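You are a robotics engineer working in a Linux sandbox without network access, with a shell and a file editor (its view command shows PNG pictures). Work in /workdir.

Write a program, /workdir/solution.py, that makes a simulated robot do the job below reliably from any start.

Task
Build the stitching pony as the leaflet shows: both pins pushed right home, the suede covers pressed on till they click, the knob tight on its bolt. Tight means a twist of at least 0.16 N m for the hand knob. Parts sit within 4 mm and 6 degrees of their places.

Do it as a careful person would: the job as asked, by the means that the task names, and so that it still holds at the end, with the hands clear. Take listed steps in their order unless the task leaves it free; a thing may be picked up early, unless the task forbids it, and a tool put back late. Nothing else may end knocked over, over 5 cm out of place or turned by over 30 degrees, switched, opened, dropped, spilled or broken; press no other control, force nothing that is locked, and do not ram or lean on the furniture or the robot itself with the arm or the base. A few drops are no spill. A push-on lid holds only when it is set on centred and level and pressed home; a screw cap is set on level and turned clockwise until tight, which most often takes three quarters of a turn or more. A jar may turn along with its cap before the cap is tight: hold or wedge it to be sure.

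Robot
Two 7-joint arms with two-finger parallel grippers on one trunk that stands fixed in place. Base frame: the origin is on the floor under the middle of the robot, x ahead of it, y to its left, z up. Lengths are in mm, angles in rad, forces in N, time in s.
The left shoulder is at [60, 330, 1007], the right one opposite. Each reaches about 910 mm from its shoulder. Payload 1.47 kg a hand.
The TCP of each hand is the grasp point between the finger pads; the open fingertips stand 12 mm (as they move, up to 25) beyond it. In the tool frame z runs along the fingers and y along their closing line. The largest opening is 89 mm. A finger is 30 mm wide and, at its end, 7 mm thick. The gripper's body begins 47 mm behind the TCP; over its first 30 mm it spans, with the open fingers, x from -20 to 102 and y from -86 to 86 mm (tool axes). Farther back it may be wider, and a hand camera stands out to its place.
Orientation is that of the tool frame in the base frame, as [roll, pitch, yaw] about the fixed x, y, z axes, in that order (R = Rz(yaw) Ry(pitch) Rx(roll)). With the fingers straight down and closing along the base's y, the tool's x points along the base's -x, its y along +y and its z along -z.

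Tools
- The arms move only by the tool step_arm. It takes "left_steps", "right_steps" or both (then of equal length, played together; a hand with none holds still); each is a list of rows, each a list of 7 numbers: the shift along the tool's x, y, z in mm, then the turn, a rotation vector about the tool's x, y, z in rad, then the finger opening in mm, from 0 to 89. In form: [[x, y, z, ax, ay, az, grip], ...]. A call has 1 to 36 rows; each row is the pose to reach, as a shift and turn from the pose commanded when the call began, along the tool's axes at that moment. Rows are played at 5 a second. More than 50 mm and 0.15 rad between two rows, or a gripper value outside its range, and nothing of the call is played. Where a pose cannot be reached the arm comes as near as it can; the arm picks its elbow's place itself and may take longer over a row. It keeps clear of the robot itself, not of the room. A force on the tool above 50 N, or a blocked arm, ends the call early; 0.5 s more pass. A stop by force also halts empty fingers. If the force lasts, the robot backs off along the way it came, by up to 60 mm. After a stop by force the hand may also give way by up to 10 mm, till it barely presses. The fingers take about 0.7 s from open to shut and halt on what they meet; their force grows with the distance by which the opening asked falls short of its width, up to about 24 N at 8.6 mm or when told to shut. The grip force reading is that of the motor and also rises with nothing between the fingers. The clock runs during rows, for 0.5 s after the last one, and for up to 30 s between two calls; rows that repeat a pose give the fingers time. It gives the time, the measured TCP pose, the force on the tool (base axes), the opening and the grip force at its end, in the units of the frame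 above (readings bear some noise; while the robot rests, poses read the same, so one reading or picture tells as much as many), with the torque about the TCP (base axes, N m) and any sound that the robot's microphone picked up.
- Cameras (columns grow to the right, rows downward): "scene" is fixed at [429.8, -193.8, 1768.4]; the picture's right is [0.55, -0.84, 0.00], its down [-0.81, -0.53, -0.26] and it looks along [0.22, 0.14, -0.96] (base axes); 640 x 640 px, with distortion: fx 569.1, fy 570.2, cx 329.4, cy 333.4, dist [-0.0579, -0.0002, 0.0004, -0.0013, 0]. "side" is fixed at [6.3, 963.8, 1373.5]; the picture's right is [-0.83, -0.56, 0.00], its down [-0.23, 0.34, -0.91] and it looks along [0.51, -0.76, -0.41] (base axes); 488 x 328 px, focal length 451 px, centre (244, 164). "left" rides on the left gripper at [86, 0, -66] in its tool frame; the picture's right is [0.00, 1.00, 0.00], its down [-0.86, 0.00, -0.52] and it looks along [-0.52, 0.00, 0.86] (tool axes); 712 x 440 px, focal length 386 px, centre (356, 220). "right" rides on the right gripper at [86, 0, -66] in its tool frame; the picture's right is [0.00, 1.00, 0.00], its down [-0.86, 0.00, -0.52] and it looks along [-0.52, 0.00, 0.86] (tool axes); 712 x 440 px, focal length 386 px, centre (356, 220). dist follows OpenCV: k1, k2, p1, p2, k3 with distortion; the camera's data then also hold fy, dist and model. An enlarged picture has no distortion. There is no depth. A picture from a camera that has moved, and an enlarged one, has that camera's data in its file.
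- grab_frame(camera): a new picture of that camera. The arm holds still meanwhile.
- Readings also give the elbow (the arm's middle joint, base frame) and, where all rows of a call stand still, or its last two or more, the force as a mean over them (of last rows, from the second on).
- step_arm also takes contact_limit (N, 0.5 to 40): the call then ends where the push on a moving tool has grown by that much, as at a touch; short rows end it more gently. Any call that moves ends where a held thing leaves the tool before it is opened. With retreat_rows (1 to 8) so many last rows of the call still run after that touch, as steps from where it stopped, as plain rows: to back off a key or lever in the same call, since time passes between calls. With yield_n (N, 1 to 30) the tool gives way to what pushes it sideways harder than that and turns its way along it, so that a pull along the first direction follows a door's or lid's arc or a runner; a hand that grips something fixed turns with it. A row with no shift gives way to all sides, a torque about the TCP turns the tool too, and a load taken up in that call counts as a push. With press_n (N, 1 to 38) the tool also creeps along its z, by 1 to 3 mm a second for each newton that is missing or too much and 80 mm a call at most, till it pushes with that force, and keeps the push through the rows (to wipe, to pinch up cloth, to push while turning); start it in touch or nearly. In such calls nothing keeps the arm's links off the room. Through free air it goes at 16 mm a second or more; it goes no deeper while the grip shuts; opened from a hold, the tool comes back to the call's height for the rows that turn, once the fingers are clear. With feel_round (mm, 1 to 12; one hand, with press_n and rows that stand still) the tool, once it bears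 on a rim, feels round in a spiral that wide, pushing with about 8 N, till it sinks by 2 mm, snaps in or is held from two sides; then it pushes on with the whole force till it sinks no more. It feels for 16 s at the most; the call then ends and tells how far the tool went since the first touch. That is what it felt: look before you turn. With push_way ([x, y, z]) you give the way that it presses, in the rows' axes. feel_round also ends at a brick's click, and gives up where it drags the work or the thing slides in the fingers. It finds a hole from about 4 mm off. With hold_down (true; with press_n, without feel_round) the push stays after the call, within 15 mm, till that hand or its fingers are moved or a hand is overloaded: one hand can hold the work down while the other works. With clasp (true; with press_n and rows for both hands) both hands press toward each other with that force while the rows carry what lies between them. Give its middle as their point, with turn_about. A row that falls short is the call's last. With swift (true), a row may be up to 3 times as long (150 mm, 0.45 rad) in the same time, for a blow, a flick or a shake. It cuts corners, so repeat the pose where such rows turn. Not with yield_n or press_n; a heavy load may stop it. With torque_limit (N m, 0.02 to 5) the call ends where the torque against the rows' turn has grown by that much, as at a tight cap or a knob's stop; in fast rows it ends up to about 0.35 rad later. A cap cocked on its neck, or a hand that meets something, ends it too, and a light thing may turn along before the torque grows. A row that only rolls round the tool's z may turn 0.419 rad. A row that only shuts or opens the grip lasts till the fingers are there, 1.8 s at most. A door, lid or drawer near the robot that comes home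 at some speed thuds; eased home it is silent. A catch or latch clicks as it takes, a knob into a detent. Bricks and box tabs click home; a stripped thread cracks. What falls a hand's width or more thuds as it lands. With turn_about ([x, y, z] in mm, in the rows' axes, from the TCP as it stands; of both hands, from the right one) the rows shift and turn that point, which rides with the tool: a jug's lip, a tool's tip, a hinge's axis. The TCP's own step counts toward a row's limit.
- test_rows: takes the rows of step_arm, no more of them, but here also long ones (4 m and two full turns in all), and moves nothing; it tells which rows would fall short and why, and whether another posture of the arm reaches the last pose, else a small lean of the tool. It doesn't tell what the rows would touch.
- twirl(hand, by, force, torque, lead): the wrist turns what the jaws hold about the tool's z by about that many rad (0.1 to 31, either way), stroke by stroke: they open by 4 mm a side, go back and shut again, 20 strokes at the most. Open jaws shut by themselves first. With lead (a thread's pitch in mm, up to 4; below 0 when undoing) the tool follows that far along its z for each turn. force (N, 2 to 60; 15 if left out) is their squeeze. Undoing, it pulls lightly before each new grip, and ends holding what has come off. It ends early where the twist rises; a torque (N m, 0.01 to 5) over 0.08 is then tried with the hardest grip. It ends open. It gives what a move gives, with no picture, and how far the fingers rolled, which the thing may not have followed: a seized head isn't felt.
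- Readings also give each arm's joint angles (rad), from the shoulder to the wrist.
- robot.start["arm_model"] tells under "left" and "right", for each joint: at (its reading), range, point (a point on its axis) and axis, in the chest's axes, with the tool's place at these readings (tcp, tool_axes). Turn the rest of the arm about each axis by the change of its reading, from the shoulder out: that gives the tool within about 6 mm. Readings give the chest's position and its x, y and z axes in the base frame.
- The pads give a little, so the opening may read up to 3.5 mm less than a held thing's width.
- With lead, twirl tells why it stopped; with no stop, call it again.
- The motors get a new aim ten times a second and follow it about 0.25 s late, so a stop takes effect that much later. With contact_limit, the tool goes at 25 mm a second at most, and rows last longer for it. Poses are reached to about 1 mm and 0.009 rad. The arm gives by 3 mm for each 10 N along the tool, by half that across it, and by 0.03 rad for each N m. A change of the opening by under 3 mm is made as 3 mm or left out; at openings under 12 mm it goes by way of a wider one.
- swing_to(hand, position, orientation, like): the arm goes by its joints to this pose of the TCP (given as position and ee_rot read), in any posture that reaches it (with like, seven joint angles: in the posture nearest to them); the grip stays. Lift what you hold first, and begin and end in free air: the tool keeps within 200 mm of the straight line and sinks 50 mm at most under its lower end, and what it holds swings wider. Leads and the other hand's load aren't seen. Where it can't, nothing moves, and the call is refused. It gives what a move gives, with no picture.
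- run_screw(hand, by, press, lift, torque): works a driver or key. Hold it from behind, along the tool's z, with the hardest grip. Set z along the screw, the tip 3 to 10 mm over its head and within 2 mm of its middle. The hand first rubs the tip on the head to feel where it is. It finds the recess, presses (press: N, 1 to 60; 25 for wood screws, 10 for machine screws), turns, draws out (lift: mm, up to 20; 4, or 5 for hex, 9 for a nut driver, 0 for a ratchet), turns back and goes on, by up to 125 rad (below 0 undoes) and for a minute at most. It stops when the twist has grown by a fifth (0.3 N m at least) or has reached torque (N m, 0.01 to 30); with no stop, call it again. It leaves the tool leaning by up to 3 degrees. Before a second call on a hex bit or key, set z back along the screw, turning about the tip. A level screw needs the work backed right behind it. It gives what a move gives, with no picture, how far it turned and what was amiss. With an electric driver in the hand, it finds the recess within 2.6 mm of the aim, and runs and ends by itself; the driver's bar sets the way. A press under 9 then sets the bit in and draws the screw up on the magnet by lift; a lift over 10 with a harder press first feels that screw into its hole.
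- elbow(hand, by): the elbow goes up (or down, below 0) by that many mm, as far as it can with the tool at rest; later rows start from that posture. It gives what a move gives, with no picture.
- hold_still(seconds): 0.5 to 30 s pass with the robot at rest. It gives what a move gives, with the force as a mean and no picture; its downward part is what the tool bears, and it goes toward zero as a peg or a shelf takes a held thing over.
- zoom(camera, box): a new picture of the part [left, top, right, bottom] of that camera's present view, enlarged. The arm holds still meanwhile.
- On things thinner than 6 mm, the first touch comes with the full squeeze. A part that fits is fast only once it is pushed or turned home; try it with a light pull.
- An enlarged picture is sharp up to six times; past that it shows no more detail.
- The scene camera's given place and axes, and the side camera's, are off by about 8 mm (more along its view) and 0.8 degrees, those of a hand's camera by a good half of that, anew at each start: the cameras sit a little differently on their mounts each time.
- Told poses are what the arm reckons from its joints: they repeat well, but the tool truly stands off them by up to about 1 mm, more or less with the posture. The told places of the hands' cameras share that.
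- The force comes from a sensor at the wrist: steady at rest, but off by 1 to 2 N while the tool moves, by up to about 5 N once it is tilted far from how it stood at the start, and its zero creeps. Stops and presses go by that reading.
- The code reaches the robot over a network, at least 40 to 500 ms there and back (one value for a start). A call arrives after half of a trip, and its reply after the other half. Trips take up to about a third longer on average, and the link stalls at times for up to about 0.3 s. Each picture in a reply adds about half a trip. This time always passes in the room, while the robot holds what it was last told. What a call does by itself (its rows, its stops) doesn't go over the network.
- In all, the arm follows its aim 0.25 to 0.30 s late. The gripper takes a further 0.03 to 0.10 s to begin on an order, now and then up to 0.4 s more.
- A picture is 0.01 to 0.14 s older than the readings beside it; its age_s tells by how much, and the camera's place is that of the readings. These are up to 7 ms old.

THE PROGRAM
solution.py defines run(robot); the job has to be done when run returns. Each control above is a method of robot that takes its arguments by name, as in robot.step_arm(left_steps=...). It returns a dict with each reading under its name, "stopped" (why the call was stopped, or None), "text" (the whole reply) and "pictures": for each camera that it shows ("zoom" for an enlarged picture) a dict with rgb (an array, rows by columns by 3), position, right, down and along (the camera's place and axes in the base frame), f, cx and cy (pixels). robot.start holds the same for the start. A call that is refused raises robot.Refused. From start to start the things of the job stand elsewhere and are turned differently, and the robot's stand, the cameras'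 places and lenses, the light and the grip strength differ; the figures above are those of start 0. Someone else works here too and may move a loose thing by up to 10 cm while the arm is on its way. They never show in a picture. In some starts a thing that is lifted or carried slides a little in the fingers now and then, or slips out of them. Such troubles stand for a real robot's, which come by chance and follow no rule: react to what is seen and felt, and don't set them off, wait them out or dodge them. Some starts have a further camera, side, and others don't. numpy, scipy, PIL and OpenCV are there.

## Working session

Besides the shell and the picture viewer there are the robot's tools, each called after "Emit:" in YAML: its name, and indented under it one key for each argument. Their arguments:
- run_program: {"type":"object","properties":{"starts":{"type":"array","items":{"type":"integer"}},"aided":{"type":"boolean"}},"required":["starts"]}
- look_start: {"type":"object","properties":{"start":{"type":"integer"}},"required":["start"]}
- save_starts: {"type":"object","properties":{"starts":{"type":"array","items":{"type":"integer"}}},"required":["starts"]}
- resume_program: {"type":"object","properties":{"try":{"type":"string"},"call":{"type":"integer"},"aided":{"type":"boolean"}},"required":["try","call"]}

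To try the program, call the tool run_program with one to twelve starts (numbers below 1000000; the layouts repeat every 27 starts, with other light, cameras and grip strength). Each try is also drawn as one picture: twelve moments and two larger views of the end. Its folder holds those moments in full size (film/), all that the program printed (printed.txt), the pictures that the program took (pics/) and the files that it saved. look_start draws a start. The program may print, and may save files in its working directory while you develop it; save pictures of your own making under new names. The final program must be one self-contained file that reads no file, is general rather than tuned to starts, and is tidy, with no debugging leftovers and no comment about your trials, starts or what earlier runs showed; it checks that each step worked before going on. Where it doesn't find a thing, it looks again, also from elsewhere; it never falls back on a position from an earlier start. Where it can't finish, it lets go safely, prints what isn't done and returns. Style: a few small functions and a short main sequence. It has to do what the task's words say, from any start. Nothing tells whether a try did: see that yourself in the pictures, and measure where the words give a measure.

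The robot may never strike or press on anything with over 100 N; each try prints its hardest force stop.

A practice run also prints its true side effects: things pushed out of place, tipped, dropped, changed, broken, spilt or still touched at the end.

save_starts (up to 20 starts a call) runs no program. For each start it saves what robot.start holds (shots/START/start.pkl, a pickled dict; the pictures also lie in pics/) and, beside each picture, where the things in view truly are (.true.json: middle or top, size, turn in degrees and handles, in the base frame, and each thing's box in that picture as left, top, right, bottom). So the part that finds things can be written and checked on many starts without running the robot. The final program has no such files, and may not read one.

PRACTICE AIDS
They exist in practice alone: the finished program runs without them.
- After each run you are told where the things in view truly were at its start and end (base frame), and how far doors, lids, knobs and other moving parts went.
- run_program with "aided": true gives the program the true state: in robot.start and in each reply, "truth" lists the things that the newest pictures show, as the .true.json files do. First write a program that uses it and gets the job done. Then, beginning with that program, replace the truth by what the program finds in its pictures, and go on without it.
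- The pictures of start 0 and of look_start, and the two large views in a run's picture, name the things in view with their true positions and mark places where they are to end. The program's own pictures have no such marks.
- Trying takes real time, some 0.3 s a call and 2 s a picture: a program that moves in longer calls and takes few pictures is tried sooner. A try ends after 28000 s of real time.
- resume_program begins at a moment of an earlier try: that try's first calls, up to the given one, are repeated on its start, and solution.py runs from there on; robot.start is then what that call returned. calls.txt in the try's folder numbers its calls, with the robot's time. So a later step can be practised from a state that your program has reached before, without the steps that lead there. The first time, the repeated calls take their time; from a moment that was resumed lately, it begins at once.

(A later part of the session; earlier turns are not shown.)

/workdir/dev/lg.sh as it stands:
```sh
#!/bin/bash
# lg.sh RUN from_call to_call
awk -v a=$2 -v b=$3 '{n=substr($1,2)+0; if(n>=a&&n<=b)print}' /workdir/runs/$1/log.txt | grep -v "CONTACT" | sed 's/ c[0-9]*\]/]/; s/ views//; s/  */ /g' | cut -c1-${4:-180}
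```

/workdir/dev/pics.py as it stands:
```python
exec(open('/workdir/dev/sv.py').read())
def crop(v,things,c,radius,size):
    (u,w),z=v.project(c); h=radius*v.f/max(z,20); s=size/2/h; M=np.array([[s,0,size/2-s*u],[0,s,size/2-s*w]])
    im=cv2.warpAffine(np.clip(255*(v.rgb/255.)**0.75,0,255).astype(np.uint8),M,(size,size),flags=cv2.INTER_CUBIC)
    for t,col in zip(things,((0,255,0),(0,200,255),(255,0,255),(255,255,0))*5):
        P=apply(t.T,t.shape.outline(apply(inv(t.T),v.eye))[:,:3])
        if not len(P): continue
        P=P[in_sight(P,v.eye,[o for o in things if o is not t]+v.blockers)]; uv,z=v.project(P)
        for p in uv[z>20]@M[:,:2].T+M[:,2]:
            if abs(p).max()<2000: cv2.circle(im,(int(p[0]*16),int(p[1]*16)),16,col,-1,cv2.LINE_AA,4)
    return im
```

View /workdir/runs/052_start52/film.png

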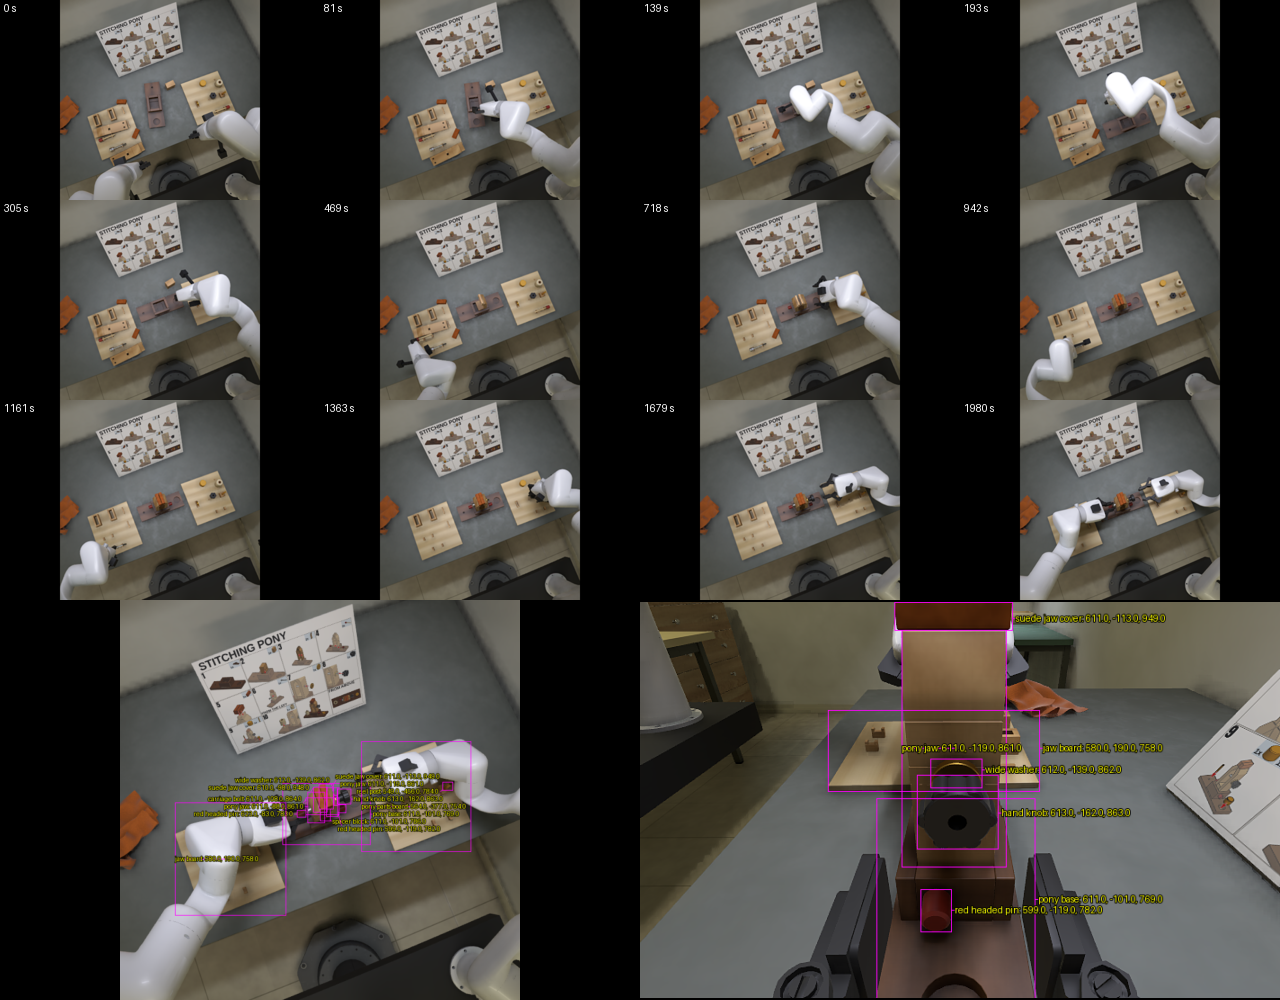

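```bash
cd /workdir && bash dev/lg.sh 052_start52 850 985 230; cat src/j_hands.py
```

```text
[852 1367s] recheck knob d[ 0.2 0.2 -0. ] r[-0.2 -0. -0.2] share 0.82/167 1 true[0.5 0.6 2.1]
[855 1372s] width 36.0 F [-0.3 0. 0.6]
[857 1374s] load knob tool d [-0.4 0. -0.3] r [-0. 0.5 0. ] share 0.63/152 1 true[-0.3 0.9 1.6]
[857 1374s] PUT knob
[869 1387s] recheck base d[ 1.1 -0.6 -0.4] r[-0.1 -0.1 -0.1] share 0.78/2100 3 true[0.3 0.1 0.3]
[869 1387s] recheck bolt d[ 0.4 0.6 -0.2] r[ 0.3 -0. 0. ] share 0.75/151 3 true[0.5 0.8 1. ]
[869 1387s] load knob tool d [-0.6 0. -0. ] r [-0. 0.5 0. ] share 0.65/364 3 true[-0.7 -0.2 0.5]
[869 1387s] STEADY bolt
[869 1387s] grip bolt left price 5.8 w 22 z [-0.01, -0.86, -0.51] -> [-0.01, -0.86, -0.51] local [ -0. 0.1 -29.7]
[873 1398s] recheck bolt d[-0.2 -0. 0.1] r[ 0.1 -0. 0.2] share 0.45/29 1 true[0.3 0.7 1.1]
[876 1403s] width 22.0 F [ 0. -0.2 0.6]
[880 1404s] recheck base d[-0.6 0.4 0.5] r[0.6 0.3 0.1] share 0.79/1415 3 true[-0.3 0.5 0.8]
[880 1404s] recheck bolt d[ 0.6 0.9 -0.2] r[ 0.4 0. -0.1] share 0.82/118 3 true[-0.4 1.5 1.6]
[880 1404s] load knob tool d [-0.3 0. 0.1] r [-0. 0.1 0. ] share 0.65/290 3 true[-0.8 -0. 0.3]
[883 1413s] push 6 short -1.9 side [ 0.3 0. -0.8] F [ 2.4 -0.4 -1.3] w 36.0
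[886 1413s] recheck base d[-0.5 -0.7 -0. ] r[-0.5 0.2 -0.2] share 0.81/1294 3 true[-0.8 -0.2 0.8]
[886 1413s] recheck bolt d[0.5 1.1 0.5] r[-0.2 -0. -0.2] share 0.83/57 3 true[-0.8 -0.1 1.3]
[886 1413s] load knob tool d [-0.2 0. 0. ] r [0. 0.3 0. ] share 0.73/284 3 true[-0.3 -0.9 0.5]
[887 1418s] screw 2.09 -> 2.09 Mz 0.002 F [ 2.2 -1.1 -4.8] w 36.0 at [ 612.9 -178.7 863.7] q7 -0.3 elbow [ 280.9 -493.1 1121. ]
[889 1422s] thread True idle [ 1. 1.3 -0.5] F [ 1.7 -0.4 -0.7]
[896 1430s] recheck base d[ 0.9 -1.1 0.2] r[ 0. -0.4 0.1] share 0.81/2053 3 true[ 0.1 -0.3 1. ]
[896 1430s] recheck bolt d[0.2 1.3 0.5] r[-0.1 -0. -0.2] share 0.75/87 3 true[0.2 1. 2.5]
[896 1430s] recheck knob d[ 0.2 1.1 -2. ] r[ 0.3 0.3 -0.1] share 0.73/326 3 true[-0.2 -0.4 1. ]
[896 1430s] rest knob short -1.9 fast True
[896 1430s] TIGHTEN knob knob
[896 1430s] STEADY bolt
[896 1430s] grip bolt left price 5.3 w 22 z [-0.01, -0.86, -0.51] -> [-0.01, -0.86, -0.51] local [ -0. 0.1 -29.7]
[898 1434s] recheck bolt d[-0.7 0. 1.3] r[ 1.3 -0. 0.7] share 0.81/37 1 true[-0.5 1. 3.8]
[901 1440s] width 22.0 F [ 0.4 -0.2 0.5]
[902 1441s] grip knob right price 19.5 w 35.8 z [0.01, 1.0, 0.01] -> [0.01, 1.0, 0.01] local [ 0. -0. 27.1]
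[906 1449s] recheck knob d[ 0.4 -1.8 -3.5] r[-0.1 0.1 0.1] share 0.80/138 1 true[-0. -0.1 -0.4]
[907 1450s] width 48.8 F [1.1 1.6 0. ]
[907 1450s] PRINT Starting this step afresh: the right hand got no good hold on the knob
[907 1450s] CLEAR_HANDS
[914 1465s] LOCATE base
[919 1472s] find base [ 611.3 -100.7 850.2] up [-0.01, 0.0, 1.0] 0.80 2 true[-0.7 -0.7 81.2]
[919 1472s] INSTALL knob
[927 1483s] recheck knob d[ 0.1 1.1 -0.3] r[ 0.4 -0.1 0.2] share 0.67/303 2 true[-1.5 -0.1 1.8]
[927 1483s] TIGHTEN knob knob
[927 1483s] STEADY bolt
[927 1483s] grip bolt left price 5.3 w 22 z [-0.0, -0.85, -0.53] -> [-0.0, -0.85, -0.53] local [ -0. 0.1 -29.7]
[929 1486s] recheck bolt d[-0.2 0. 0.6] r[ 0.6 -0. 0.2] share 0.82/29 1 true[-1.4 1.5 3.2]
[932 1491s] width 22.0 F [ 0.3 -0.2 0.4]
[933 1492s] grip knob right price 19.3 w 35.8 z [0.01, 1.0, 0.01] -> [0.01, 1.0, 0.01] local [ 0. -0. 27.1]
[940 1504s] recheck knob d[ 2.4 -2. -2.5] r[ 0.2 -0.1 -0.3] share 0.79/138 1 true[ 0.9 -1. -0.4]
[941 1505s] width 48.8 F [ 1.3 1. -0.4]
[941 1505s] PRINT Starting this step afresh: the right hand got no good hold on the knob
[941 1505s] CLEAR_HANDS
[948 1520s] LOCATE base
[953 1527s] find base [ 611.1 -100.6 849.9] up [-0.01, 0.0, 1.0] 0.79 2 true[-0.9 -0.6 80.9]
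[953 1527s] INSTALL knob
[961 1537s] recheck knob d[-0. 1.4 0. ] r[-0.2 0.1 -0.1] share 0.67/303 2 true[-1.8 -1.6 2. ]
[961 1537s] TIGHTEN knob knob
[961 1537s] STEADY bolt
[961 1537s] grip bolt left price 5.4 w 22 z [0.0, -0.68, -0.73] -> [0.0, -0.68, -0.73] local [ -0. 6.3 -28.8]
[964 1543s] recheck bolt d[-0.1 -0.2 0.4] r[ 0.4 -0. 0.1] share 0.83/31 1 true[-1.8 1.4 3.3]
[967 1548s] width 22.0 F [ 1.4 -0.3 1.5]
[968 1548s] grip knob right price 19.5 w 35.8 z [0.01, 1.0, 0.01] -> [0.01, 1.0, 0.01] local [-0. 0. 27.1]
[975 1560s] recheck knob d[ 1.3 -1. -0.6] r[0.1 0.1 0.2] share 0.76/138 1 true[-0.5 -1.7 1.4]
[976 1562s] width 48.8 F [ 1.3 1.4 -0.1]
[976 1562s] PRINT Starting this step afresh: the right hand got no good hold on the knob
[976 1562s] CLEAR_HANDS
[984 1578s] LOCATE base


# ---------------------------------------------------------------- taking, measuring and letting go

NUDGED = trust((0.004, 0.004, 0.03), (2, 2, 1))


def recheck(cell, thing, views, weight, poses=()):
    """Correct a thing's pose by the views, and make sure that it is still there, or clearly at one of the other poses."""
    copy, others = cell.looks_of(thing)
    copy = best_fit([copy, *map(copy.at, poses)], views, weight, FINE, others, lead=12).thing
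    lenses = {view.lens: DRIFT for view in views if view.lens.kind == "own lens" and thing.kind in ("base", *BOARDS)}
    fit({copy: weight, **lenses}, views, (6, *FINE) if lenses else FINE[1:], others)
    if (confirmed(copy, views, others) - 0.42).sum() < -5:
        thing.sure = thing.place is not None
        raise Trouble(f"the {thing.kind} isn't where it was")
    cell.move(thing, copy.T)


def slips(arm, pads):
    """How the load may have moved between the pads: a little in any way, or farther where its weight pulls or first pulled."""
    kind, downs = arm.load.kind, {tuple(unit(down * (1, 0, 1)).round(1)) for down in (arm.down, -arm.T[2, :3])}
    moves = [np.eye(4)] + [turn(s * angle * Y, pads) for s in SIDES for angle in (0.15, 0.35)]
    moves += [shift(6 * s * way) for s in SIDES for way in (X, Z)]
    moves += [turn(0.08 * s * way, pads) for s in SIDES for way in (X, Z) if kind in ("pin", "cover", "bolt")]
    return moves + [shift(by * unit(down)) for down in downs for by in range(12, 62 if kind == "jaw" else 30, 6)]


def see_load(arm, views, seat=None):
    """Measure how the load sits between the fingers: about as it did, unless the views clearly show that it has slid."""
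    thing, pads, others = arm.load, (fingertip(arm.span) - 8) * Z, arm.cell.known(arm.load)
    skew = 0.003 if thing.kind in ("spacer", "jaw") else 0.03
    weight = trust((skew, 0.12, skew), (3, 0.5, 3), arm.T, apply(arm.T, pads) - thing.middle)
    kept = best_fit([thing.at(thing.T)], views, 20 * weight, FINE, others)
    slid = best_fit([thing.at(arm.T @ slip @ arm.hold) for slip in slips(arm, pads)], views, weight, FINE, others, thing)
    possible = seat and seat.short(slid.thing) < np.inf or gap(apply(slid.thing.T, thing.shape.skin), others).min() > -3
    own, rest = ((confirmed(slid.thing, some, others) - 0.45).sum() - (confirmed(kept.thing, some, others) - 0.45).sum()
                 for some in (views[:1], views[1:]))
    thing.T = (slid if possible and min(slid.evidence - kept.evidence, own) > (8 if rest > 8 else 28) else kept).thing.T
    arm.carry(thing)


def see_seat(arm, seat):
    """Measure the seat's carrier and host in new pictures, and give these."""
    cell, views, mouth = arm.cell, [arm.picture()], seat.mouth(seat.T)
    if seat.carrier:
        views += [] if arm.other.parked else [arm.other.picture()]
        if in_sight(mouth[None], cell.scene.eye, arm.body()[:2] + arm.other.body()[:2], 5)[0]:
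            views.append(cell.picture(mouth, 120))
        for view in views[1:]:
            view.loosen()
        recheck(cell, seat.carrier, views, NUDGED, [shift(by * seat.axis) @ seat.carrier.T for by in (6, 12) if seat.steady])
    if seat.host is not seat.carrier:
        host, play = seat.host, 2 if seat.host.kind == "bolt" else 1
        host.T = seat.carrier.T @ host.place
        slides = [host.T @ shift(-by * Z) for by in (2, 5, 8, 12) if host.kind == "bolt" and arm.other.span is None]
        recheck(cell, host, views, trust(0.015 * play, 0.5 * play, lever=host.T[:3, 3] - host.middle), slides)
    return views


def see_rest(cell, thing, seat, views):
    """Measure how far a part stands out of its seat. It can only be in line with it, and no deeper than home unless it is a screw."""
    home, deepest = seat.T @ frame(Z, (inv(seat.T) @ thing.T)[:3, 0]), -10 * (thing.kind == "knob")
    home = min(home @ SYMMETRIES[thing.kind], key=lambda T: norm(rotvec(inv(T) @ thing.T)))
    short = max((apply(home, thing.shape.middle) - thing.middle) @ seat.axis, deepest)
    thing.T, *poses = [shift(-by * seat.axis) @ home for by in (short, *np.arange(deepest, seat.depth, 4))]
    recheck(cell, thing, views, trust(0.02, 1), poses)


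def see_sunk(cell, thing, seats):
    """If a part reaches into its hole or over its peg, measure it from the side. Gives whether it is seen there."""
    overlap = -gap(apply(thing.T, thing.shape.skin), cell.built("base", *RESTS), table=False).min()
    for seat in seats:
        if overlap > 1 and norm(np.cross(apply(seat.T, thing.shape.middle) - thing.middle, seat.axis)) < 9:
            thing.sure = True
            with contextlib.suppress(Trouble):
                see_rest(cell, thing, seat, looks(nearer_arm(cell, thing), thing.middle, 180, ((-1, -0.2, 0.4), (-1, 0.3, 0.9))))
            return thing.sure


def watch(arm, seat):
    """Bring the idle hand's camera to where it sees the seat's mouth from the side that the working hand's camera can't tell."""
    mouth, side = seat.mouth(seat.T), arm.T[:3, 1] if seat.axis[2] < -0.5 else np.cross(Z, seat.axis)
    side = unit(side * (1, 1, 0)) * np.sign(side @ (arm.other.chain.shoulder - mouth))
    with contextlib.suppress(NoWay):
        arm.other.look(mouth - 12 * seat.axis, 190, side + 0.45 * Z + 0.5 * unit(arm.T[:3, 2] * (1, 1, 0)) * (not seat.steady))


def grip(plan, thing):
    """Shut the hand on a thing as planned, after a last look at it."""
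    arm, grasp = plan.arm, inv(thing.T) @ plan.start
    arm.open(opening(plan.width))
    arm.go(*plan.source.path(plan.start), but=[thing])
    view = arm.picture()
    recheck(arm.cell, thing, [view], trust(0.02, 1), [shift(view.T[:3, :3] @ way) @ thing.T for way in ring(4.5, 0, 6)])
    tool = thing.T @ grasp
    arm.line(tool @ shift(0, 0, -30), 20) or arm.line(tool, 4, contact_limit=7)
    if norm((arm.T - tool)[:3, 3]) < 3:
        arm.open(0)
        if abs(arm.width - plan.width) < 3.5:
            arm.span = arm.width
            return grasp
    arm.open(opening(plan.width))
    arm.line(tool @ shift(0, 0, -HOVER), 15)
    raise Trouble(f"the {arm.name} hand got no good hold on the {thing.kind}")


def pick(plan, thing):
    """Take a thing and lift it; where it is seen to have slid far down, lift it by that much more."""
    arm = plan.arm
    arm.other.park()
    grasp = grip(plan, thing)
    thing.T, arm.down = arm.T @ inv(grasp), -arm.T[2, :3]
    arm.carry(thing)
    if stopped := arm.line(shift(plan.source.way) @ arm.aim, 8):
        raise Trouble(f"the {thing.kind} doesn't come free: {stopped}")
    views, lifted = [arm.picture()], thing.at(thing.T)
    see_load(arm, views)
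    if (drop := (lifted.middle - thing.middle)[2]) > 15:
        arm.line(shift(0, 0, drop) @ arm.aim, 8)
    else:
        thing.T = lifted.T
        arm.carry(thing)


def steady(arm, thing):
    """Hold a part of the pony, with the fingers side by side so that they don't lift it. The bolt is held right home."""
    station = Station(arm, thing, thing.T, 0 * Z)
    station.prices += 3 * np.abs(station.tools[..., 2, 1])
    if not (plan := cheapest([(station, station)])):
        raise Trouble(f"the {arm.name} hand can't get at the {thing.kind}")
    before = thing.T
    grip(plan, thing)
    arm.reserve(arm.T)
    if thing.kind == "bolt":
        home = arm.cell.base.T @ thing.place
        arm.line(shift((0.5 - (inv(home) @ thing.T)[2, 3]) * home[:3, 2]) @ arm.aim, 2)
    else:
        arm.cell.move(thing, before)


def let_go(arm):
    width, arm.span = arm.span, None
    arm.carry(None)
    arm.open(opening(width))
    arm.line(arm.aim @ shift(0, 0, -HOVER), 12)
    arm.reserve()
```

```bash
cd /workdir && cat src/f_arms.py src/g_grasps.py src/e_kinematics.py
```

```text
# ---------------------------------------------------------------- the arms

SAG = 28  # how far a load may slide down unseen


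class Trouble(Exception):
    """A step didn't work."""


class NoWay(Trouble):
    """An arm can't make a move, but hasn't met anything."""


class Cell:
    """The robot's last readings and what is known of the things on the table."""

    def __init__(self, robot):
        self.robot, self.state, self.things, self.snapping = robot, dict(robot.start), [], None
        self.front = 0
        self.left, self.right = self.arms = Arm(self, "left"), Arm(self, "right")
        self.left.other, self.right.other = self.right, self.left
        self.scene, self.random = View(robot.start["pictures"]["scene"], lens()), np.random.default_rng(0)

    def call(self, control, **arguments):
        try:
            reply = getattr(self.robot, control)(**arguments)
        except self.robot.Refused as refusal:
            raise NoWay(f"{control} was refused: {refusal}") from None
        self.state.update(reply)
        if self.snapping and "heard: snap" in reply["text"]:
            self.snapping.fast = True
        return reply

    def park(self):
        for arm in self.arms:
            arm.park()

    def known(self, *but):
        return [thing for thing in self.things if thing.sure and thing not in but]

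    def loose(self, *kinds):
        return [thing for thing in self.things if thing.kind in kinds and thing.place is None]

    def built(self, *kinds):
        return [thing for thing in self.things if thing.kind in kinds and thing.place is not None]

    def riders(self, thing):
        return self.built(*RESTS) if thing.kind == "base" else []

    def looks_of(self, thing):
        """A copy of the thing to look for, in one piece with what is built on it, and the other things that may hide it."""
        riders = self.riders(thing)
        return Thing(thing.kind, thing.T, self.pony if riders else None), self.known(thing, *riders)

    def add(self, part, place):
        """Note that a part is built."""
        part.place = place
        parts = [(inv(self.base.T) @ thing.T, thing.shape) for thing in self.built("base", *RESTS)]
        self.pony = Shape([apply(T, hull.points) for T, shape in parts for hull in shape.hulls],
                          [(apply(T, loop), T[:3, :3] @ normal) for T, shape in parts for loop, normal in shape.marks])

    def move(self, thing, T):
        """Note a thing's new pose; what is built on it goes with it."""
        for rider in self.riders(thing):
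            rider.T = T @ inv(thing.T) @ rider.T
        thing.T = T

    def picture(self, middle, radius):
        """What the fixed camera sees round a point."""
        pixel, depth = self.scene.project(middle)
        half = radius * self.scene.f / depth
        corners = np.clip([pixel - half, pixel + half], 0, self.scene.levels[0].shape[1::-1])
        picture = self.call("zoom", camera="scene", box=corners.astype(int).ravel().tolist())["pictures"]["zoom"]
        return View(picture, self.scene.lens, self.left.body() + self.right.body())


class Arm:
    def __init__(self, cell, name):
        self.cell, self.name, self.lens = cell, name, lens()
        self.chain = Chain(cell.state["arm_model"][name], cell.state["chest position"])
        self.grip, self.load, self.hold, self.span, self.down, self.claim = 89.0, None, None, None, None, []
        self.T = self.aim = self.reading()
        self.mount = inv(self.T) @ View(cell.state["pictures"][name], self.lens).told

    def read(self, key):
        return np.array(self.cell.state[f"{self.name}_{key}"])

    def reading(self):
        return pose(Rotation.from_euler("xyz", self.read("ee_rot")).as_matrix(), self.read("position"))

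    @property
    def joints(self):
        return self.read("joint angles")

    @property
    def width(self):
        return int(np.clip(self.read("width").round(), 0, 89))

    def body(self):
        balls = Balls(self.chain.forward(self.joints)[1], Chain.RADII)
        return [Thing("arm", np.eye(4), balls), Thing("palm", self.T, palm(self.width)), Thing("fingers", self.T, fingers(self.width))]

    def reserve(self, *poses):
        """Keep the other arm out of the room that this one needs to go to these poses."""
        self.claim = [part.at(shift(T[:3, 3] - self.T[:3, 3]) @ part.T) for T in poses for part in self.body()]

    def obstacles(self, *but):
        return self.cell.known(self.load, *but) + self.other.body() + self.other.claim

    def carry(self, thing):
        self.load, self.hold = thing, thing and inv(self.T) @ thing.T

    def settle(self, T):
        """Note where the tool is, and with it the load, unless that has slipped out."""
        self.T = T
        if self.load:
            self.load.T = T @ self.hold
            if self.width < max(self.span - 6, self.span / 2):
                lost, self.load, self.span = self.load, None, None
                lost.sure = False
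                raise Trouble(f"the {lost.kind} slipped out of the {self.name} hand")

    def step(self, poses, **options):
        """Play the poses in one call. Gives the reason if that ended early."""
        start, end = self.aim, poses[-1]
        rows = [[*D[:3, 3].tolist(), *rotvec(D).tolist(), self.grip] for D in inv(start) @ poses]
        reply = self.cell.call("step_arm", **{self.name + "_steps": rows}, **options)
        T, way, stopped = self.reading(), end[:3, 3] - start[:3, 3], reply["stopped"]
        if stopped and "row's line" in stopped:
            self.aim = blend(start, end, (T[:3, 3] - start[:3, 3]) @ way / (way @ way + 1e-9))
        elif stopped or "press_n" in options or norm(T[:3, 3] - end[:3, 3]) > 6 or norm(rotvec(inv(T) @ end)) > 0.05:
            self.aim, stopped = T, stopped or "out of reach" in reply["text"] and "a pose was out of reach"
        elif end is not start:
            self.aim = blend(end, T, 0.3)
        if reply["stopped"]:
            self.other.aim = self.other.reading()
        self.settle(T)
        return stopped

    def play(self, poses, **options):
        for chunk in np.array_split(poses, (len(poses) + 35) // 36):
            if stopped := self.step(chunk, **options):
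                return stopped

    def line(self, T, pace=35, **options):
        """Move straight to the pose, by so many mm a row, but only as far as the wrist stays clear."""
        D = inv(self.aim) @ T
        count = int(max(norm(D[:3, 3]) / pace, norm(rotvec(D)) / 0.12)) + 1
        poses = np.array([blend(self.aim, T, k / count) for k in range(count + 1)])
        wrist = carry(poses @ inv(self.aim), self.chain.forward(self.joints)[1][6:])
        room = (gap(wrist, self.cell.known(self.load), 70) - Chain.RADII[6:]).min(1)
        free = poses[np.minimum.accumulate(room) >= min(room[0] - 0.5, 1)][1:]
        stopped = self.play(free, **options) if len(free) else None
        return stopped or ("the wrist has no room" if len(free) < count else None)

    def open(self, width):
        if width != self.grip:
            self.grip = float(width)
            self.step([self.aim])

    def posture(self, poses, obstacles):
        """The price and joint angles of the best posture at the first pose from which the other poses can follow."""
        prices, later = np.zeros(1), None
        for T in poses[::-1]:
            joints = self.chain.inverse(T)[::2]
            if not len(joints):
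                return np.inf, None
            balls = self.chain.forward(joints)[1]
            room = (gap(balls, obstacles, 110) - Chain.RADII).min(1)
            own = self.chain.awkwardness(joints, balls) + np.where(room > 4, np.maximum(40 - room, 0) / 15, np.inf)
            prices = own / len(poses) + (0 if later is None else (prices + 2 * cdist(joints, later, "chebyshev") ** 2).min(1))
            later = joints
        best = (prices + 0.08 * np.abs(later - self.joints).sum(1)).argmin()
        return prices[best], later[best]

    def room(self, tools, obstacles):
        """The least gap between the hand or its load and the obstacles, at each of these poses."""
        points = hand_points(self.width, 14)
        if self.load:
            points = np.r_[points, apply(self.hold, self.load.shape.spread(10))]
        return gap(carry(tools, points), obstacles).min(1)

    def clearance(self, joints, obstacles):
        """Per posture: the room to the obstacles and to the other hand, how far a load is over the table,
        the room that it would have if it sagged, and how far it is below a safe height."""
        tools, balls = self.chain.forward(joints)
        room = np.minimum(self.room(tools, obstacles), (gap(balls, obstacles, 100) - Chain.RADII).min(1))
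        berth = gap(carry(tools, hand_points(self.width, 24)), self.other.body()[1:], 80, False).min(1)
        sagged = gap(carry(tools @ self.hold, self.load.shape.spread(10)) - SAG * Z, obstacles).min(1) if self.load else room
        return np.c_[room, berth, tools[:, 0, 3] - self.cell.front, sagged, TABLE + 280 - tools[:, 2, 3]]

    def route(self, goal):
        """Postures that lead to the goal with room to spare all the way."""
        start, obstacles, random = self.joints, self.obstacles(), self.cell.random
        ends = self.clearance(np.array([start, goal]), obstacles)

        @functools.cache
        def free(a, b, wish):
            joints = np.linspace(nodes[a], nodes[b], int(np.abs(nodes[b] - nodes[a]).max() / 0.04) + 4)
            away = np.array([np.abs(joints - end).max(1) for end in (start, goal)])[..., None]
            needed = np.minimum((ends[:, None] - 2 + 1.3 * wish[0] * away).min(0)[:, :len(wish)], wish)
            return all((self.clearance(joints[k::4], obstacles)[:, :len(wish)] >= needed[k::4]).all() for k in (2, 0, 1, 3))

        nodes, blocked = [start, goal, self.chain.rest], collections.defaultdict(list)
        for end, lift in itertools.product((start, goal, (start + goal) / 2), ((0, 0, 50), (0, 0, 120), (0, 0, 200), (-90, 0, 220))):
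            found = self.chain.inverse(shift(lift) @ self.chain.forward(end)[0])
            nodes += list(found[np.argsort(norm(found - end, axis=1))[:1]])
        wishes = [(22, 55, 0, 10, 0)] * 2 + [(22, 55, 0, 10)] * 2 + [(22, 55, 0)] * 2 if self.load else []
        for wish, spread in zip(wishes + [(22, 55)] * 3 + [(12,)] * 3, itertools.cycle((0.2, 0.35, 0.6, 0.8))):
            lengths = cdist(nodes, nodes) + 0.3
            for _ in range(60):
                for a, b in blocked[wish]:
                    lengths[a, b] = lengths[b, a] = np.inf
                route, before = [0], dijkstra(lengths, indices=1, return_predecessors=True)[1]
                while before[route[-1]] >= 0:
                    route.append(before[route[-1]])
                if route[-1] != 1:
                    break
                bad = next((edge for edge in zip(route, route[1:]) if not free(*edge, wish)), None)
                if not bad:
                    return [nodes[k] for k in route]
                blocked[wish].append(bad)
            more = start + random.random((60, 1)) * (goal - start) + random.normal(0, spread, (60, 7))
            more = more[self.chain.allows(more)]
            nodes += list(more[(self.clearance(more, obstacles)[:, :len(wish)] >= np.add(wish, 7)).all(1)][:12]) if len(more) else []
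        raise NoWay(f"the {self.name} arm finds no free way")

    def trace(self, goal):
        """The tool's poses, a row apart, on the way of the joints to a posture."""
        tools = self.chain.forward(np.linspace(self.joints, goal, 200))[0]
        turns = np.arccos(np.clip((np.einsum("nij,nij->n", tools[1:, :3, :3], tools[:-1, :3, :3]) - 1) / 2, -1, 1))
        lengths = np.maximum(norm(np.diff(tools[:, :3, 3], axis=0), axis=1) / 44, turns / 0.125)
        lengths = np.cumsum(np.maximum(lengths, np.abs(goal - self.joints).max() / 199 / 0.18))
        return tools[np.searchsorted(lengths, np.linspace(0, lengths[-1], int(lengths[-1]) + 2))]

    def legs(self, route):
        """Postures along the route, so close that the tool goes nearly straight between them and the robot seeks no way of its own."""
        for a, b in zip(route, route[1:]):
            points = self.chain.forward(np.linspace(a, b, 9))[0][:, :3, 3]
            bow = points - np.linspace(points[0], points[-1], 9)
            yield from np.linspace(a, b, int(np.sqrt(max(norm(bow, axis=1).max() / 70, -bow[:, 2].min() / 20))) + 2)[1:]

    def swing(self, goal):
        """Travel to a posture by the joints; where that is refused, lead the tool along the same way."""
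        for joints in self.legs(self.route(goal)):
            T = self.chain.forward(joints)[0]
            try:
                stopped = self.cell.call("swing_to", hand=self.name, position=T[:3, 3].tolist(), like=joints.tolist(),
                                         orientation=Rotation.from_matrix(T[:3, :3]).as_euler("xyz").tolist())["stopped"]
                self.aim = self.reading()
                self.settle(self.aim)
            except NoWay:
                stopped = self.play(self.trace(joints))
            if stopped:
                raise (NoWay if "reach" in stopped else Trouble)(f"the {self.name} arm was stopped: {stopped}")

    def go(self, *poses, but=()):
        """Travel to the first pose, in a posture that also suits the others."""
        price, joints = self.posture(poses, self.obstacles(*but))
        if price == np.inf:
            raise NoWay(f"a pose is beyond the {self.name} arm")
        self.swing(joints)

    @property
    def parked(self):
        return norm(self.T[:3, 3] - self.chain.forward(self.chain.rest)[0][:3, 3]) < 30

    def park(self):
        if not self.parked:
            self.swing(self.chain.rest)

    def back_off(self):
        """Move a little way up or back, to where there is the most room."""
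        ways = unit([Z, Z - 0.9 * self.T[:3, 2], -self.T[:3, 2]])
        way = max(ways, key=lambda way: self.room([shift(k * way) @ self.T for k in (4, 8, 15, 25, 50)], self.obstacles()).sum())
        self.line(shift(50 * way) @ self.aim, 5, contact_limit=15)

    def picture(self):
        view = View(self.cell.call("grab_frame", camera=self.name)["pictures"][self.name], self.lens)
        self.settle(view.told @ inv(self.mount))
        view.blockers = self.body()[2:] + self.other.body()
        return view

    def look(self, target, distance, direction=Z):
        """Bring the camera to where it sees the target from about this distance and direction."""
        obstacles, options = self.obstacles(), []
        screens = [t for t in obstacles if t not in self.other.claim and gap(target, [t], table=False) > 5]
        sides = np.vstack([Z] + [ring(np.sin(a), np.cos(a), 16) for a in rad([15, 30, 45, 60, 75])])
        eyes = np.vstack([target + k * distance * sides for k in (1, 1.25, 1.6)])
        prices = 3 * norm(unit(eyes - target) - unit(direction), axis=1) + 2 * norm(eyes - target, axis=1) / distance
        prices += [5 * (not in_sight(target[None], eye, screens, 4)[0]) for eye in eyes]
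        rolls = spins(12) @ turn(-0.15 * X) @ inv(CAMERA)
        tools = (np.array([frame(target - eye, X, eye) for eye in eyes])[:, None] @ rolls).reshape(-1, 4, 4)
        prices = np.repeat(prices, len(rolls)) + self.chain.strain(tools) + np.maximum(-tools[:, 2, 0], 0)
        prices += 0.15 * (3 - np.einsum("nij,ij->n", tools[:, :3, :3], self.T[:3, :3]))
        prices[gap(carry(tools, hand_points(self.width, 24)), obstacles).min(1) < 28] = np.inf
        for k in np.argsort(prices)[:300]:
            if len(options) < 14 and prices[k] < np.inf:
                price, joints = self.posture([tools[k]], obstacles)
                if price < np.inf:
                    options.append((price + prices[k] + 0.3 * norm(joints - self.joints), joints))
        if not options:
            raise NoWay(f"the {self.name} camera finds no view")
        self.swing(min(options, key=lambda option: option[0])[1])
        return self.picture()


# ---------------------------------------------------------------- choosing grasps

def spins(count, middle=None):
    turns = [turn(2 * np.pi * k / count * Z) for k in range(count)]
    return np.array(turns + ([] if middle is None else [T @ turn(np.pi * X, middle * Z) for T in turns]))


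def across(degrees):
    return turn(rad(degrees) * Z)[:3, 0]


SYMMETRIES = {"base": spins(1), "spacer": spins(2), "jaw": spins(1), "pin": spins(18), "cover": spins(2), "bolt": spins(4),
              "washer": spins(18, 0), "knob": spins(6), "post": spins(12, 35), "wax": spins(18), "reel": spins(12, 23)}

# Where a part can be pinched: the point, the closing line, the width and a price.
PINCHES = {
    "base": [((x, 0, 46), Y, 75.5, abs(x) / 15) for x in (-30, 0, 30)] + [((0, s * 31.5, 48), Y, 12, 3) for s in SIDES]
            + [((s * 37.6, 0, 50), X, 12, 4) for s in SIDES],
    "spacer": [((0, 0, z), axis, width, 0) for z in (30, 46) for axis, width in ((Y, 50), (X, 30))] + [((0, 0, 28), Z, 56, 0)],
    "jaw": [((x, 0, z), Y, 50, abs(z - 105) / 50) for x, z in ((0, 65), (0, 90), (0, 115), (3, 140), (12, 160))]
           + [((0, y, 110), X, 16, 1) for y in (-15, 15)],
    "pin": [((0, 0, -11), Y, 18, 0), ((0, 0, 20), Y, 8, 1), ((0, 0, 38), Y, 8, 2)],
    "cover": [((0, 0, 15), Y, 54.5, 0), ((0, 0, 15), X, 14.5, 0.3), ((0, 0, 12), Z, 24.4, 0.3), ((0, 0, 8), Y, 54.5, 1.5)],
    "bolt": [((0, 0, -5.5), across(a), 22, 0) for a in range(0, 90, 15)] + [((0, 0, 35), across(a), 8, 1) for a in (0, 30, 60)],
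    "washer": [((0, 0, 0), Y, 27.4, 0), ((11, 0, 0), Z, 5.6, 1)],
    "knob": [((0, 0, 19), axis, 35.8, 0) for axis in (X, Y)] + [((0, 0, 13), axis, 35.8, 1.5) for axis in (X, Y)],
    "post": [((0, 0, z), Y, 10, 0) for z in (40, 58)],
    "wax": [((0, 0, 19), Y, 35.8, 0), ((0, 0, 21.5), Y, 35.8, 0.5), ((0, 0, 10), Y, 35.8, 1.5)],
    "reel": [((0, 0, z), Y, 37, 0) for z in (23, 35)],
}
DEPTHS = {1.5: 4, 3.8: 1.2, 9: 0.3, 16: 0}
PLAY = 13
HOVER = 60


def opening(width):
    return int(min(width + PLAY, 89))


@functools.cache
def grasps(kind):
    """The tool poses in the part's frame at which the hand can come in and shut on it, with their widths and prices."""
    shape, found = SHAPES[kind], []
    for (point, axis, width, price), angle, roll, depth, aside in itertools.product(
            PINCHES[kind], rad(np.arange(0, 360, 15)), spins(2), DEPTHS, (-12, -7, 0, 7, 12)):
        T = frame(axis, X if axis[2] else Z, point) @ turn(angle * Z) @ frame(X, -Y) @ roll @ shift(aside, 0, depth - fingertip(width))
        coming = carry([T, T @ shift(0, 0, -25), T @ shift(0, 0, -HOVER)], hand_points(opening(width), 8)).reshape(-1, 3)
        if shape.distance(coming).min() > 2.5 and shape.distance(apply(T, hand_points(round(width) + 2, 8))).min() > 0.3:
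            found.append((T, width, price + DEPTHS[depth] + abs(aside) / 15))
    return tuple(np.array(column) for column in zip(*found))


class Station:
    """One arm's grasps on a part at one pose, which the part reaches or leaves by way of the given shift."""

    def __init__(self, arm, thing, T, way, choice=None, floor=TABLE):
        self.arm, self.way, self.stroke, self.obstacles = arm, way, 0, arm.cell.known(thing) + arm.other.claim
        local, self.widths, self.merits = choice or grasps(thing.kind)
        self.tools = (T @ SYMMETRIES[thing.kind])[:, None] @ local
        heights = self.tools[..., 2, 3] - floor
        for width in np.unique(self.widths):
            heights[:, self.widths == width] += (self.tools[:, self.widths == width, 2, :3] @ hand_corners(round(width)).T).min(-1)
        self.prices = np.where(heights > 0, arm.chain.strain(self.tools), np.inf)
        self.sifted, self.checked = np.zeros((2, *self.prices.shape), bool)
        self.tightness = np.zeros(self.prices.shape)

    def squeeze(self, index, tools, points):
        """Raise the price of these grasps by how closely the hand's points pass the obstacles."""
        room = gap(carry(tools, points), self.obstacles, 10).reshape(np.size(index), -1).min(1)
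        tightness = np.maximum(3 / np.maximum(room, 0.4), self.tightness.flat[index])
        self.prices.flat[index] += np.where(room < 0.4, np.inf, tightness - self.tightness.flat[index])
        self.tightness.flat[index] = tightness

    def totals(self, other):
        return self.prices.min(0) + other.prices.min(0) + self.merits

    def sift(self, other):
        """Take a quick look at the room for the hand, for the grasps that might serve both stations."""
        fresh = (self.totals(other) < np.inf) & ~self.sifted
        for step, width in itertools.product((60, 20, 0), np.unique(self.widths)):
            some = np.flatnonzero(fresh & (self.prices < np.inf) & (self.widths == width))
            points = hand_points(opening(width), step) if step else fingertips(opening(width))
            for chunk in np.array_split(some, len(some) // 500 + 1) if len(some) else ():
                self.squeeze(chunk, self.tools.reshape(-1, 4, 4)[chunk], points)
        self.sifted |= fresh

    def path(self, tool):
        """The tool's poses on coming in empty, on turning to and fro if it has a stroke, and on leaving with the part."""
        turns = [tool @ turn(share * self.stroke * Z) for share in (0.5, 1, 0.5, 0) if self.stroke]
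        return [tool @ shift(0, 0, -HOVER), tool, *turns, shift(self.way) @ tool]

    def best(self, grasp):
        """The price and tool pose of the cheapest way to use the grasp, after a closer look at it."""
        index = self.prices[:, grasp].argmin(), grasp
        if not self.checked[index] and self.prices[index] < np.inf:
            self.checked[index], width = True, self.widths[grasp]
            hover, tool, *_, away = path = self.path(self.tools[index])
            flat = [np.ravel_multi_index(index, self.prices.shape)]
            self.squeeze(flat, [blend(tool, hover, k) for k in (0, 0.15, 0.4, 1)], hand_points(opening(width), 4))
            self.squeeze(flat, [blend(tool, away, k) for k in (0, 0.2, 0.5, 1)], hand_points(round(width), 4))
            swept = [T @ turn(angle * Z) for angle in np.arange(0, self.stroke + 0.1, 0.2) for T in (hover, tool)]
            wide = gap(carry([*swept, away], palm(opening(width)).skin), self.obstacles).min()
            tight = self.prices[index] == np.inf or wide < 5
            self.prices[index] += np.inf if tight else 15 / wide + self.arm.posture(path, self.obstacles)[0]
        return self.prices[index], self.tools[index]


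Plan = collections.namedtuple("Plan", "price arm width source start target end")


def cheapest(pairs):
    """The plan with the best grasp that serves both stations of one of the pairs, if there is any."""
    for a, b in pairs:
        a.sift(b)
        b.sift(a)
    best = None
    for count in range(300):
        a, b = min(pairs, key=lambda pair: pair[0].totals(pair[1]).min())
        grasp = a.totals(b).argmin()
        if a.totals(b)[grasp] >= (best.price - 0.6 - count / 30 if best else np.inf):
            break
        price, start = a.best(grasp)
        more, end = b.best(grasp) if price < np.inf else (0, None)
        if price + more + a.merits[grasp] < (best.price if best else np.inf):
            best = Plan(price + more + a.merits[grasp], a.arm, a.widths[grasp], a, start, b, end)
    return best


# ---------------------------------------------------------------- the arms' kinematics

UPPER, FORE, WRIST = np.array([52.5, 0, 293]), np.array([-77.5, 0, 342.5]), np.array([-76, 0, 246.8])
FLANGE = np.diag([-1.0, -1.0, 1.0])
CAMERA = frame([-0.5173, 0, 0.8558], Y, [86, 0, -66])


def about_z(angle):
    c, s, o = np.cos(angle), np.sin(angle), np.zeros_like(angle)
    return np.stack([c, -s, o, s, c, o, o, o, o + 1], -1).reshape(np.shape(angle) + (3, 3))


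def about_y(angle):
    c, s, o = np.cos(angle), np.sin(angle), np.zeros_like(angle)
    return np.stack([c, o, s, o, o + 1, o, -s, o, c], -1).reshape(np.shape(angle) + (3, 3))


class Chain:
    RADII = np.array([62, 62, 65, 65, 55, 52, 48, 48, 48, 48, 48, 48, 50, 48, 46, 44], float)

    def __init__(self, model, chest):
        self.shoulder = np.add(model["point"][0], chest)
        self.low, self.high = np.array(model["range"]).T
        self.signs = np.where(np.arange(7) % 2, 1, np.sign(model["axis"][0][2]))
        joints = self.inverse(frame(-Z, X, self.shoulder + (220, np.sign(self.shoulder[1]) * 115, 70)))
        self.rest = joints[self.awkwardness(joints, self.forward(joints)[1]).argmin()]

    def forward(self, joints):
        """The tool's poses, and the centres of the balls that cover the links."""
        q = np.moveaxis(joints * self.signs, -1, 0)
        upper = about_z(q[0]) @ about_y(q[1]) @ about_z(q[2])
        fore = upper @ about_y(q[3])
        hand = fore @ about_z(q[4]) @ about_y(q[5])
        elbow = self.shoulder + upper @ UPPER
        wrist = elbow + fore @ FORE
        tools = np.tile(np.eye(4), q[0].shape + (1, 1))
        tools[..., :3, :3], tools[..., :3, 3] = hand @ about_z(q[6]) @ FLANGE, wrist + hand @ WRIST
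        balls = [self.shoulder + upper @ (0, 0, z) for z in (90, 190)]
        balls += [elbow + upper @ (0, 30 * s, 0) for s in SIDES] + [elbow + fore @ (-77.5, 0, z) for z in (70, 150)]
        balls += [wrist + hand @ (0, y * s, 0) - fore @ (0, 0, z) for s in SIDES for y, z in ((25, 130), (45, 65), (45, 0))]
        balls += [wrist + hand @ p for p in ((0, 0, 0), (-40, 0, 10), (-76, 0, 0), (-76, 0, 45))]
        return tools, np.stack(balls, -2)

    def inverse(self, T):
        """All postures that give the tool this pose, on a grid over the last joint."""
        q7 = np.linspace(-2.9, 2.9, 160)
        hand = T[:3, :3] @ FLANGE @ about_z(-q7)
        wrist = T[:3, 3] - self.shoulder - hand @ WRIST
        cos = ((wrist**2).sum(1) - UPPER @ UPPER - FORE @ FORE) / (2 * norm(UPPER) * norm(FORE))
        q4 = np.arccos(unit(UPPER) @ unit(FORE)) + np.arccos(np.clip(cos, -1, 1))
        x, y, z = np.einsum("nij,ni->jn", hand, wrist)
        rise = (about_y(-q4) @ UPPER + FORE)[:, 2] / np.hypot(x, z)
        found = []
        for s, t in itertools.product(SIDES, SIDES):
            q6 = s * np.arccos(np.clip(rise, -1, 1)) - np.arctan2(x, z)
            q5 = np.pi - np.arctan2(y, np.cos(q6) * x + np.sin(q6) * z)
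            R = hand @ about_y(-q6) @ about_z(-q5) @ about_y(-q4)
            q1, q3 = np.arctan2(t * R[:, 1, 2], t * R[:, 0, 2]), np.arctan2(t * R[:, 2, 1], -t * R[:, 2, 0])
            q = np.c_[q1, t * np.arccos(np.clip(R[:, 2, 2], -1, 1)), q3, q4, q5, q6, q7]
            found.append(q[(np.abs(cos) < 1) & (np.abs(rise) < 1)])
        joints = (np.vstack(found) * self.signs + np.pi) % (2 * np.pi) - np.pi
        return joints[self.allows(joints)]

    def allows(self, joints):
        within = ((joints > self.low + 0.12) & (joints < self.high - 0.12)).all(1)
        return within & (np.abs(joints[:, 0]) < 2) & (joints[:, 3] > 0.55) & (np.abs(joints[:, 5] - 0.5) < 1.8)

    def strain(self, tools):
        """A quick price for tool poses near the end of the reach or pointing upward; infinite beyond it."""
        z = tools[..., :3, 2]
        axis = tools[..., :3, 3] - WRIST[2] * z - self.shoulder
        along = (axis * z).sum(-1)
        span = np.hypot(along, norm(axis - along[..., None] * z, axis=-1) + WRIST[0])
        price = np.maximum(span - 610, 0) / 20 + np.maximum(z[..., 2] + 0.3, 0) * 2 + np.maximum(-z[..., 0], 0)
        return np.where((span < 644) & (z[..., 2] < 0.3), price, np.inf)

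    def awkwardness(self, joints, balls):
        limits = np.maximum(0.55 - np.minimum(joints - self.low, self.high - joints), 0).sum(-1)
        wrist = np.maximum(np.abs(joints[..., 5] - 0.6) - 1.3, 0)
        low_elbow = np.maximum(self.shoulder[2] + 90 - balls[..., 2:4, 2].mean(-1), 0)
        twist = (joints[..., ::2] ** 2 * (0.1, 0.2, 0.04, 0.04)).sum(-1)
        return 3 * limits + 2 * wrist + 3 * np.maximum(0.85 - joints[..., 3], 0) + low_elbow / 120 + twist
```

```bash
cd /workdir && cat dev/rec.py; sed -n 895,912p runs/052_start52/calls.txt | cut -c1-250; grep -n "^\[90[0-9] " runs/052_start52/log.txt | cut -c1-250
```

```text
exec(open('/workdir/dev/pics.py').read())
def records(run):
    out=[]
    with open(f'/workdir/runs/{run}/rec.pkl','rb') as f:
        while 1:
            try: out.append(pickle.load(f))
            except EOFError: return out
class Run:
    def __init__(s,run):
        s.run=run; s.recs=records(run); s.start=s.recs[0]['start']; s.cell=Cell(types.SimpleNamespace(start=s.start))
        s.pics={r['k']:r for r in s.recs if r['what']=='picture'}
        s.files=sorted([f for f in glob.glob(f'/workdir/runs/{run}/pics/*.png') if '/000_' not in f],key=lambda f:int(f.split('/')[-1].split('_')[0]))[-len(s.pics):] if s.pics else []
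        cks=sorted(glob.glob(f'/workdir/runs/{run}/ck*.pkl'))
        s.ck=pickle.load(open(cks[0],'rb')) if cks else None
    def view(s,k,T,kind='lens'):
        r=s.pics[k]; c=s.cell; c.state.update(r['state'])
        for a in c.arms: a.T=a.reading()
        p=dict(r['pic'],rgb=cv2.imread(s.files[k-1])[...,::-1]); L=lens(); L.T,L.kind=T,kind
        if r['cam']=='scene': v=View(p,L,c.left.body()+c.right.body()); L.grey=s.ck and s.ck['scene'][1]
        else:
            a=getattr(c,r['cam']); v=View(p,L); a.T=v.told@inv(a.mount); v.blockers=a.body()[2:]+a.other.body(); L.grey=s.ck and s.ck['arms'][a is c.right][1]
        v.rgb,v.cam=p['rgb'],r['cam']; return v
    def world(s,things,arms=()):
        c=s.cell; c.things=[]
        for k,T,p,su,f in things:
            if k=='clutter': continue
            t=Thing(k,T); t.place,t.sure,t.fast=p,su,f; c.things.append(t)
        c.base=c.loose('base')[0] if c.loose('base') else c.built('base')[0]
        for t in c.built(*RESTS)[:1]: c.add(t,t.place)
        for a,(T,hold,span,load) in zip(c.arms,arms): a.T,a.hold,a.span,a.load=T,hold,span,c.things[load] if load is not None else None
    def event(s,r):
        views=[s.view(*v) for v in r['views']]; s.world(r['things'],r['arms'])
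        return s.cell,views,s.cell.things[r['index']] if r['index'] is not None else Thing(*r['thing'][:2])
895 1430.5 s grab_frame
896 1430.7 s zoom
897 1433.8 s swing_to
898 1434.0 s grab_frame
899 1435.3 s step_arm
900 1438.4 s step_arm
901 1439.7 s step_arm
902 1440.6 s step_arm
903 1444.5 s step_arm
904 1446.7 s swing_to
905 1449.1 s swing_to
906 1449.2 s grab_frame
907 1450.4 s step_arm
908 1451.5 s step_arm
909 1453.5 s step_arm
910 1456.8 s swing_to
911 1459.5 s step_arm
912 1461.0 s swing_to
483:[901 1440s c290]     width 22.0 F [ 0.4 -0.2  0.5]
484:[902 1441s c293]   grip knob right price 19.5 w 35.8 z [0.01, 1.0, 0.01] -> [0.01, 1.0, 0.01] local [ 0.  -0.  27.1]
485:[906 1449s c293]   recheck knob d[ 0.4 -1.8 -3.5] r[-0.1  0.1  0.1] share 0.80/138 1 views true[-0.  -0.1 -0.4]
486:[907 1450s c293]    width 48.8 F [1.1 1.6 0. ]
487:[907 1450s c293] PRINT Starting this step afresh: the right hand got no good hold on the knob
488:[907 1450s c293] CLEAR_HANDS
```

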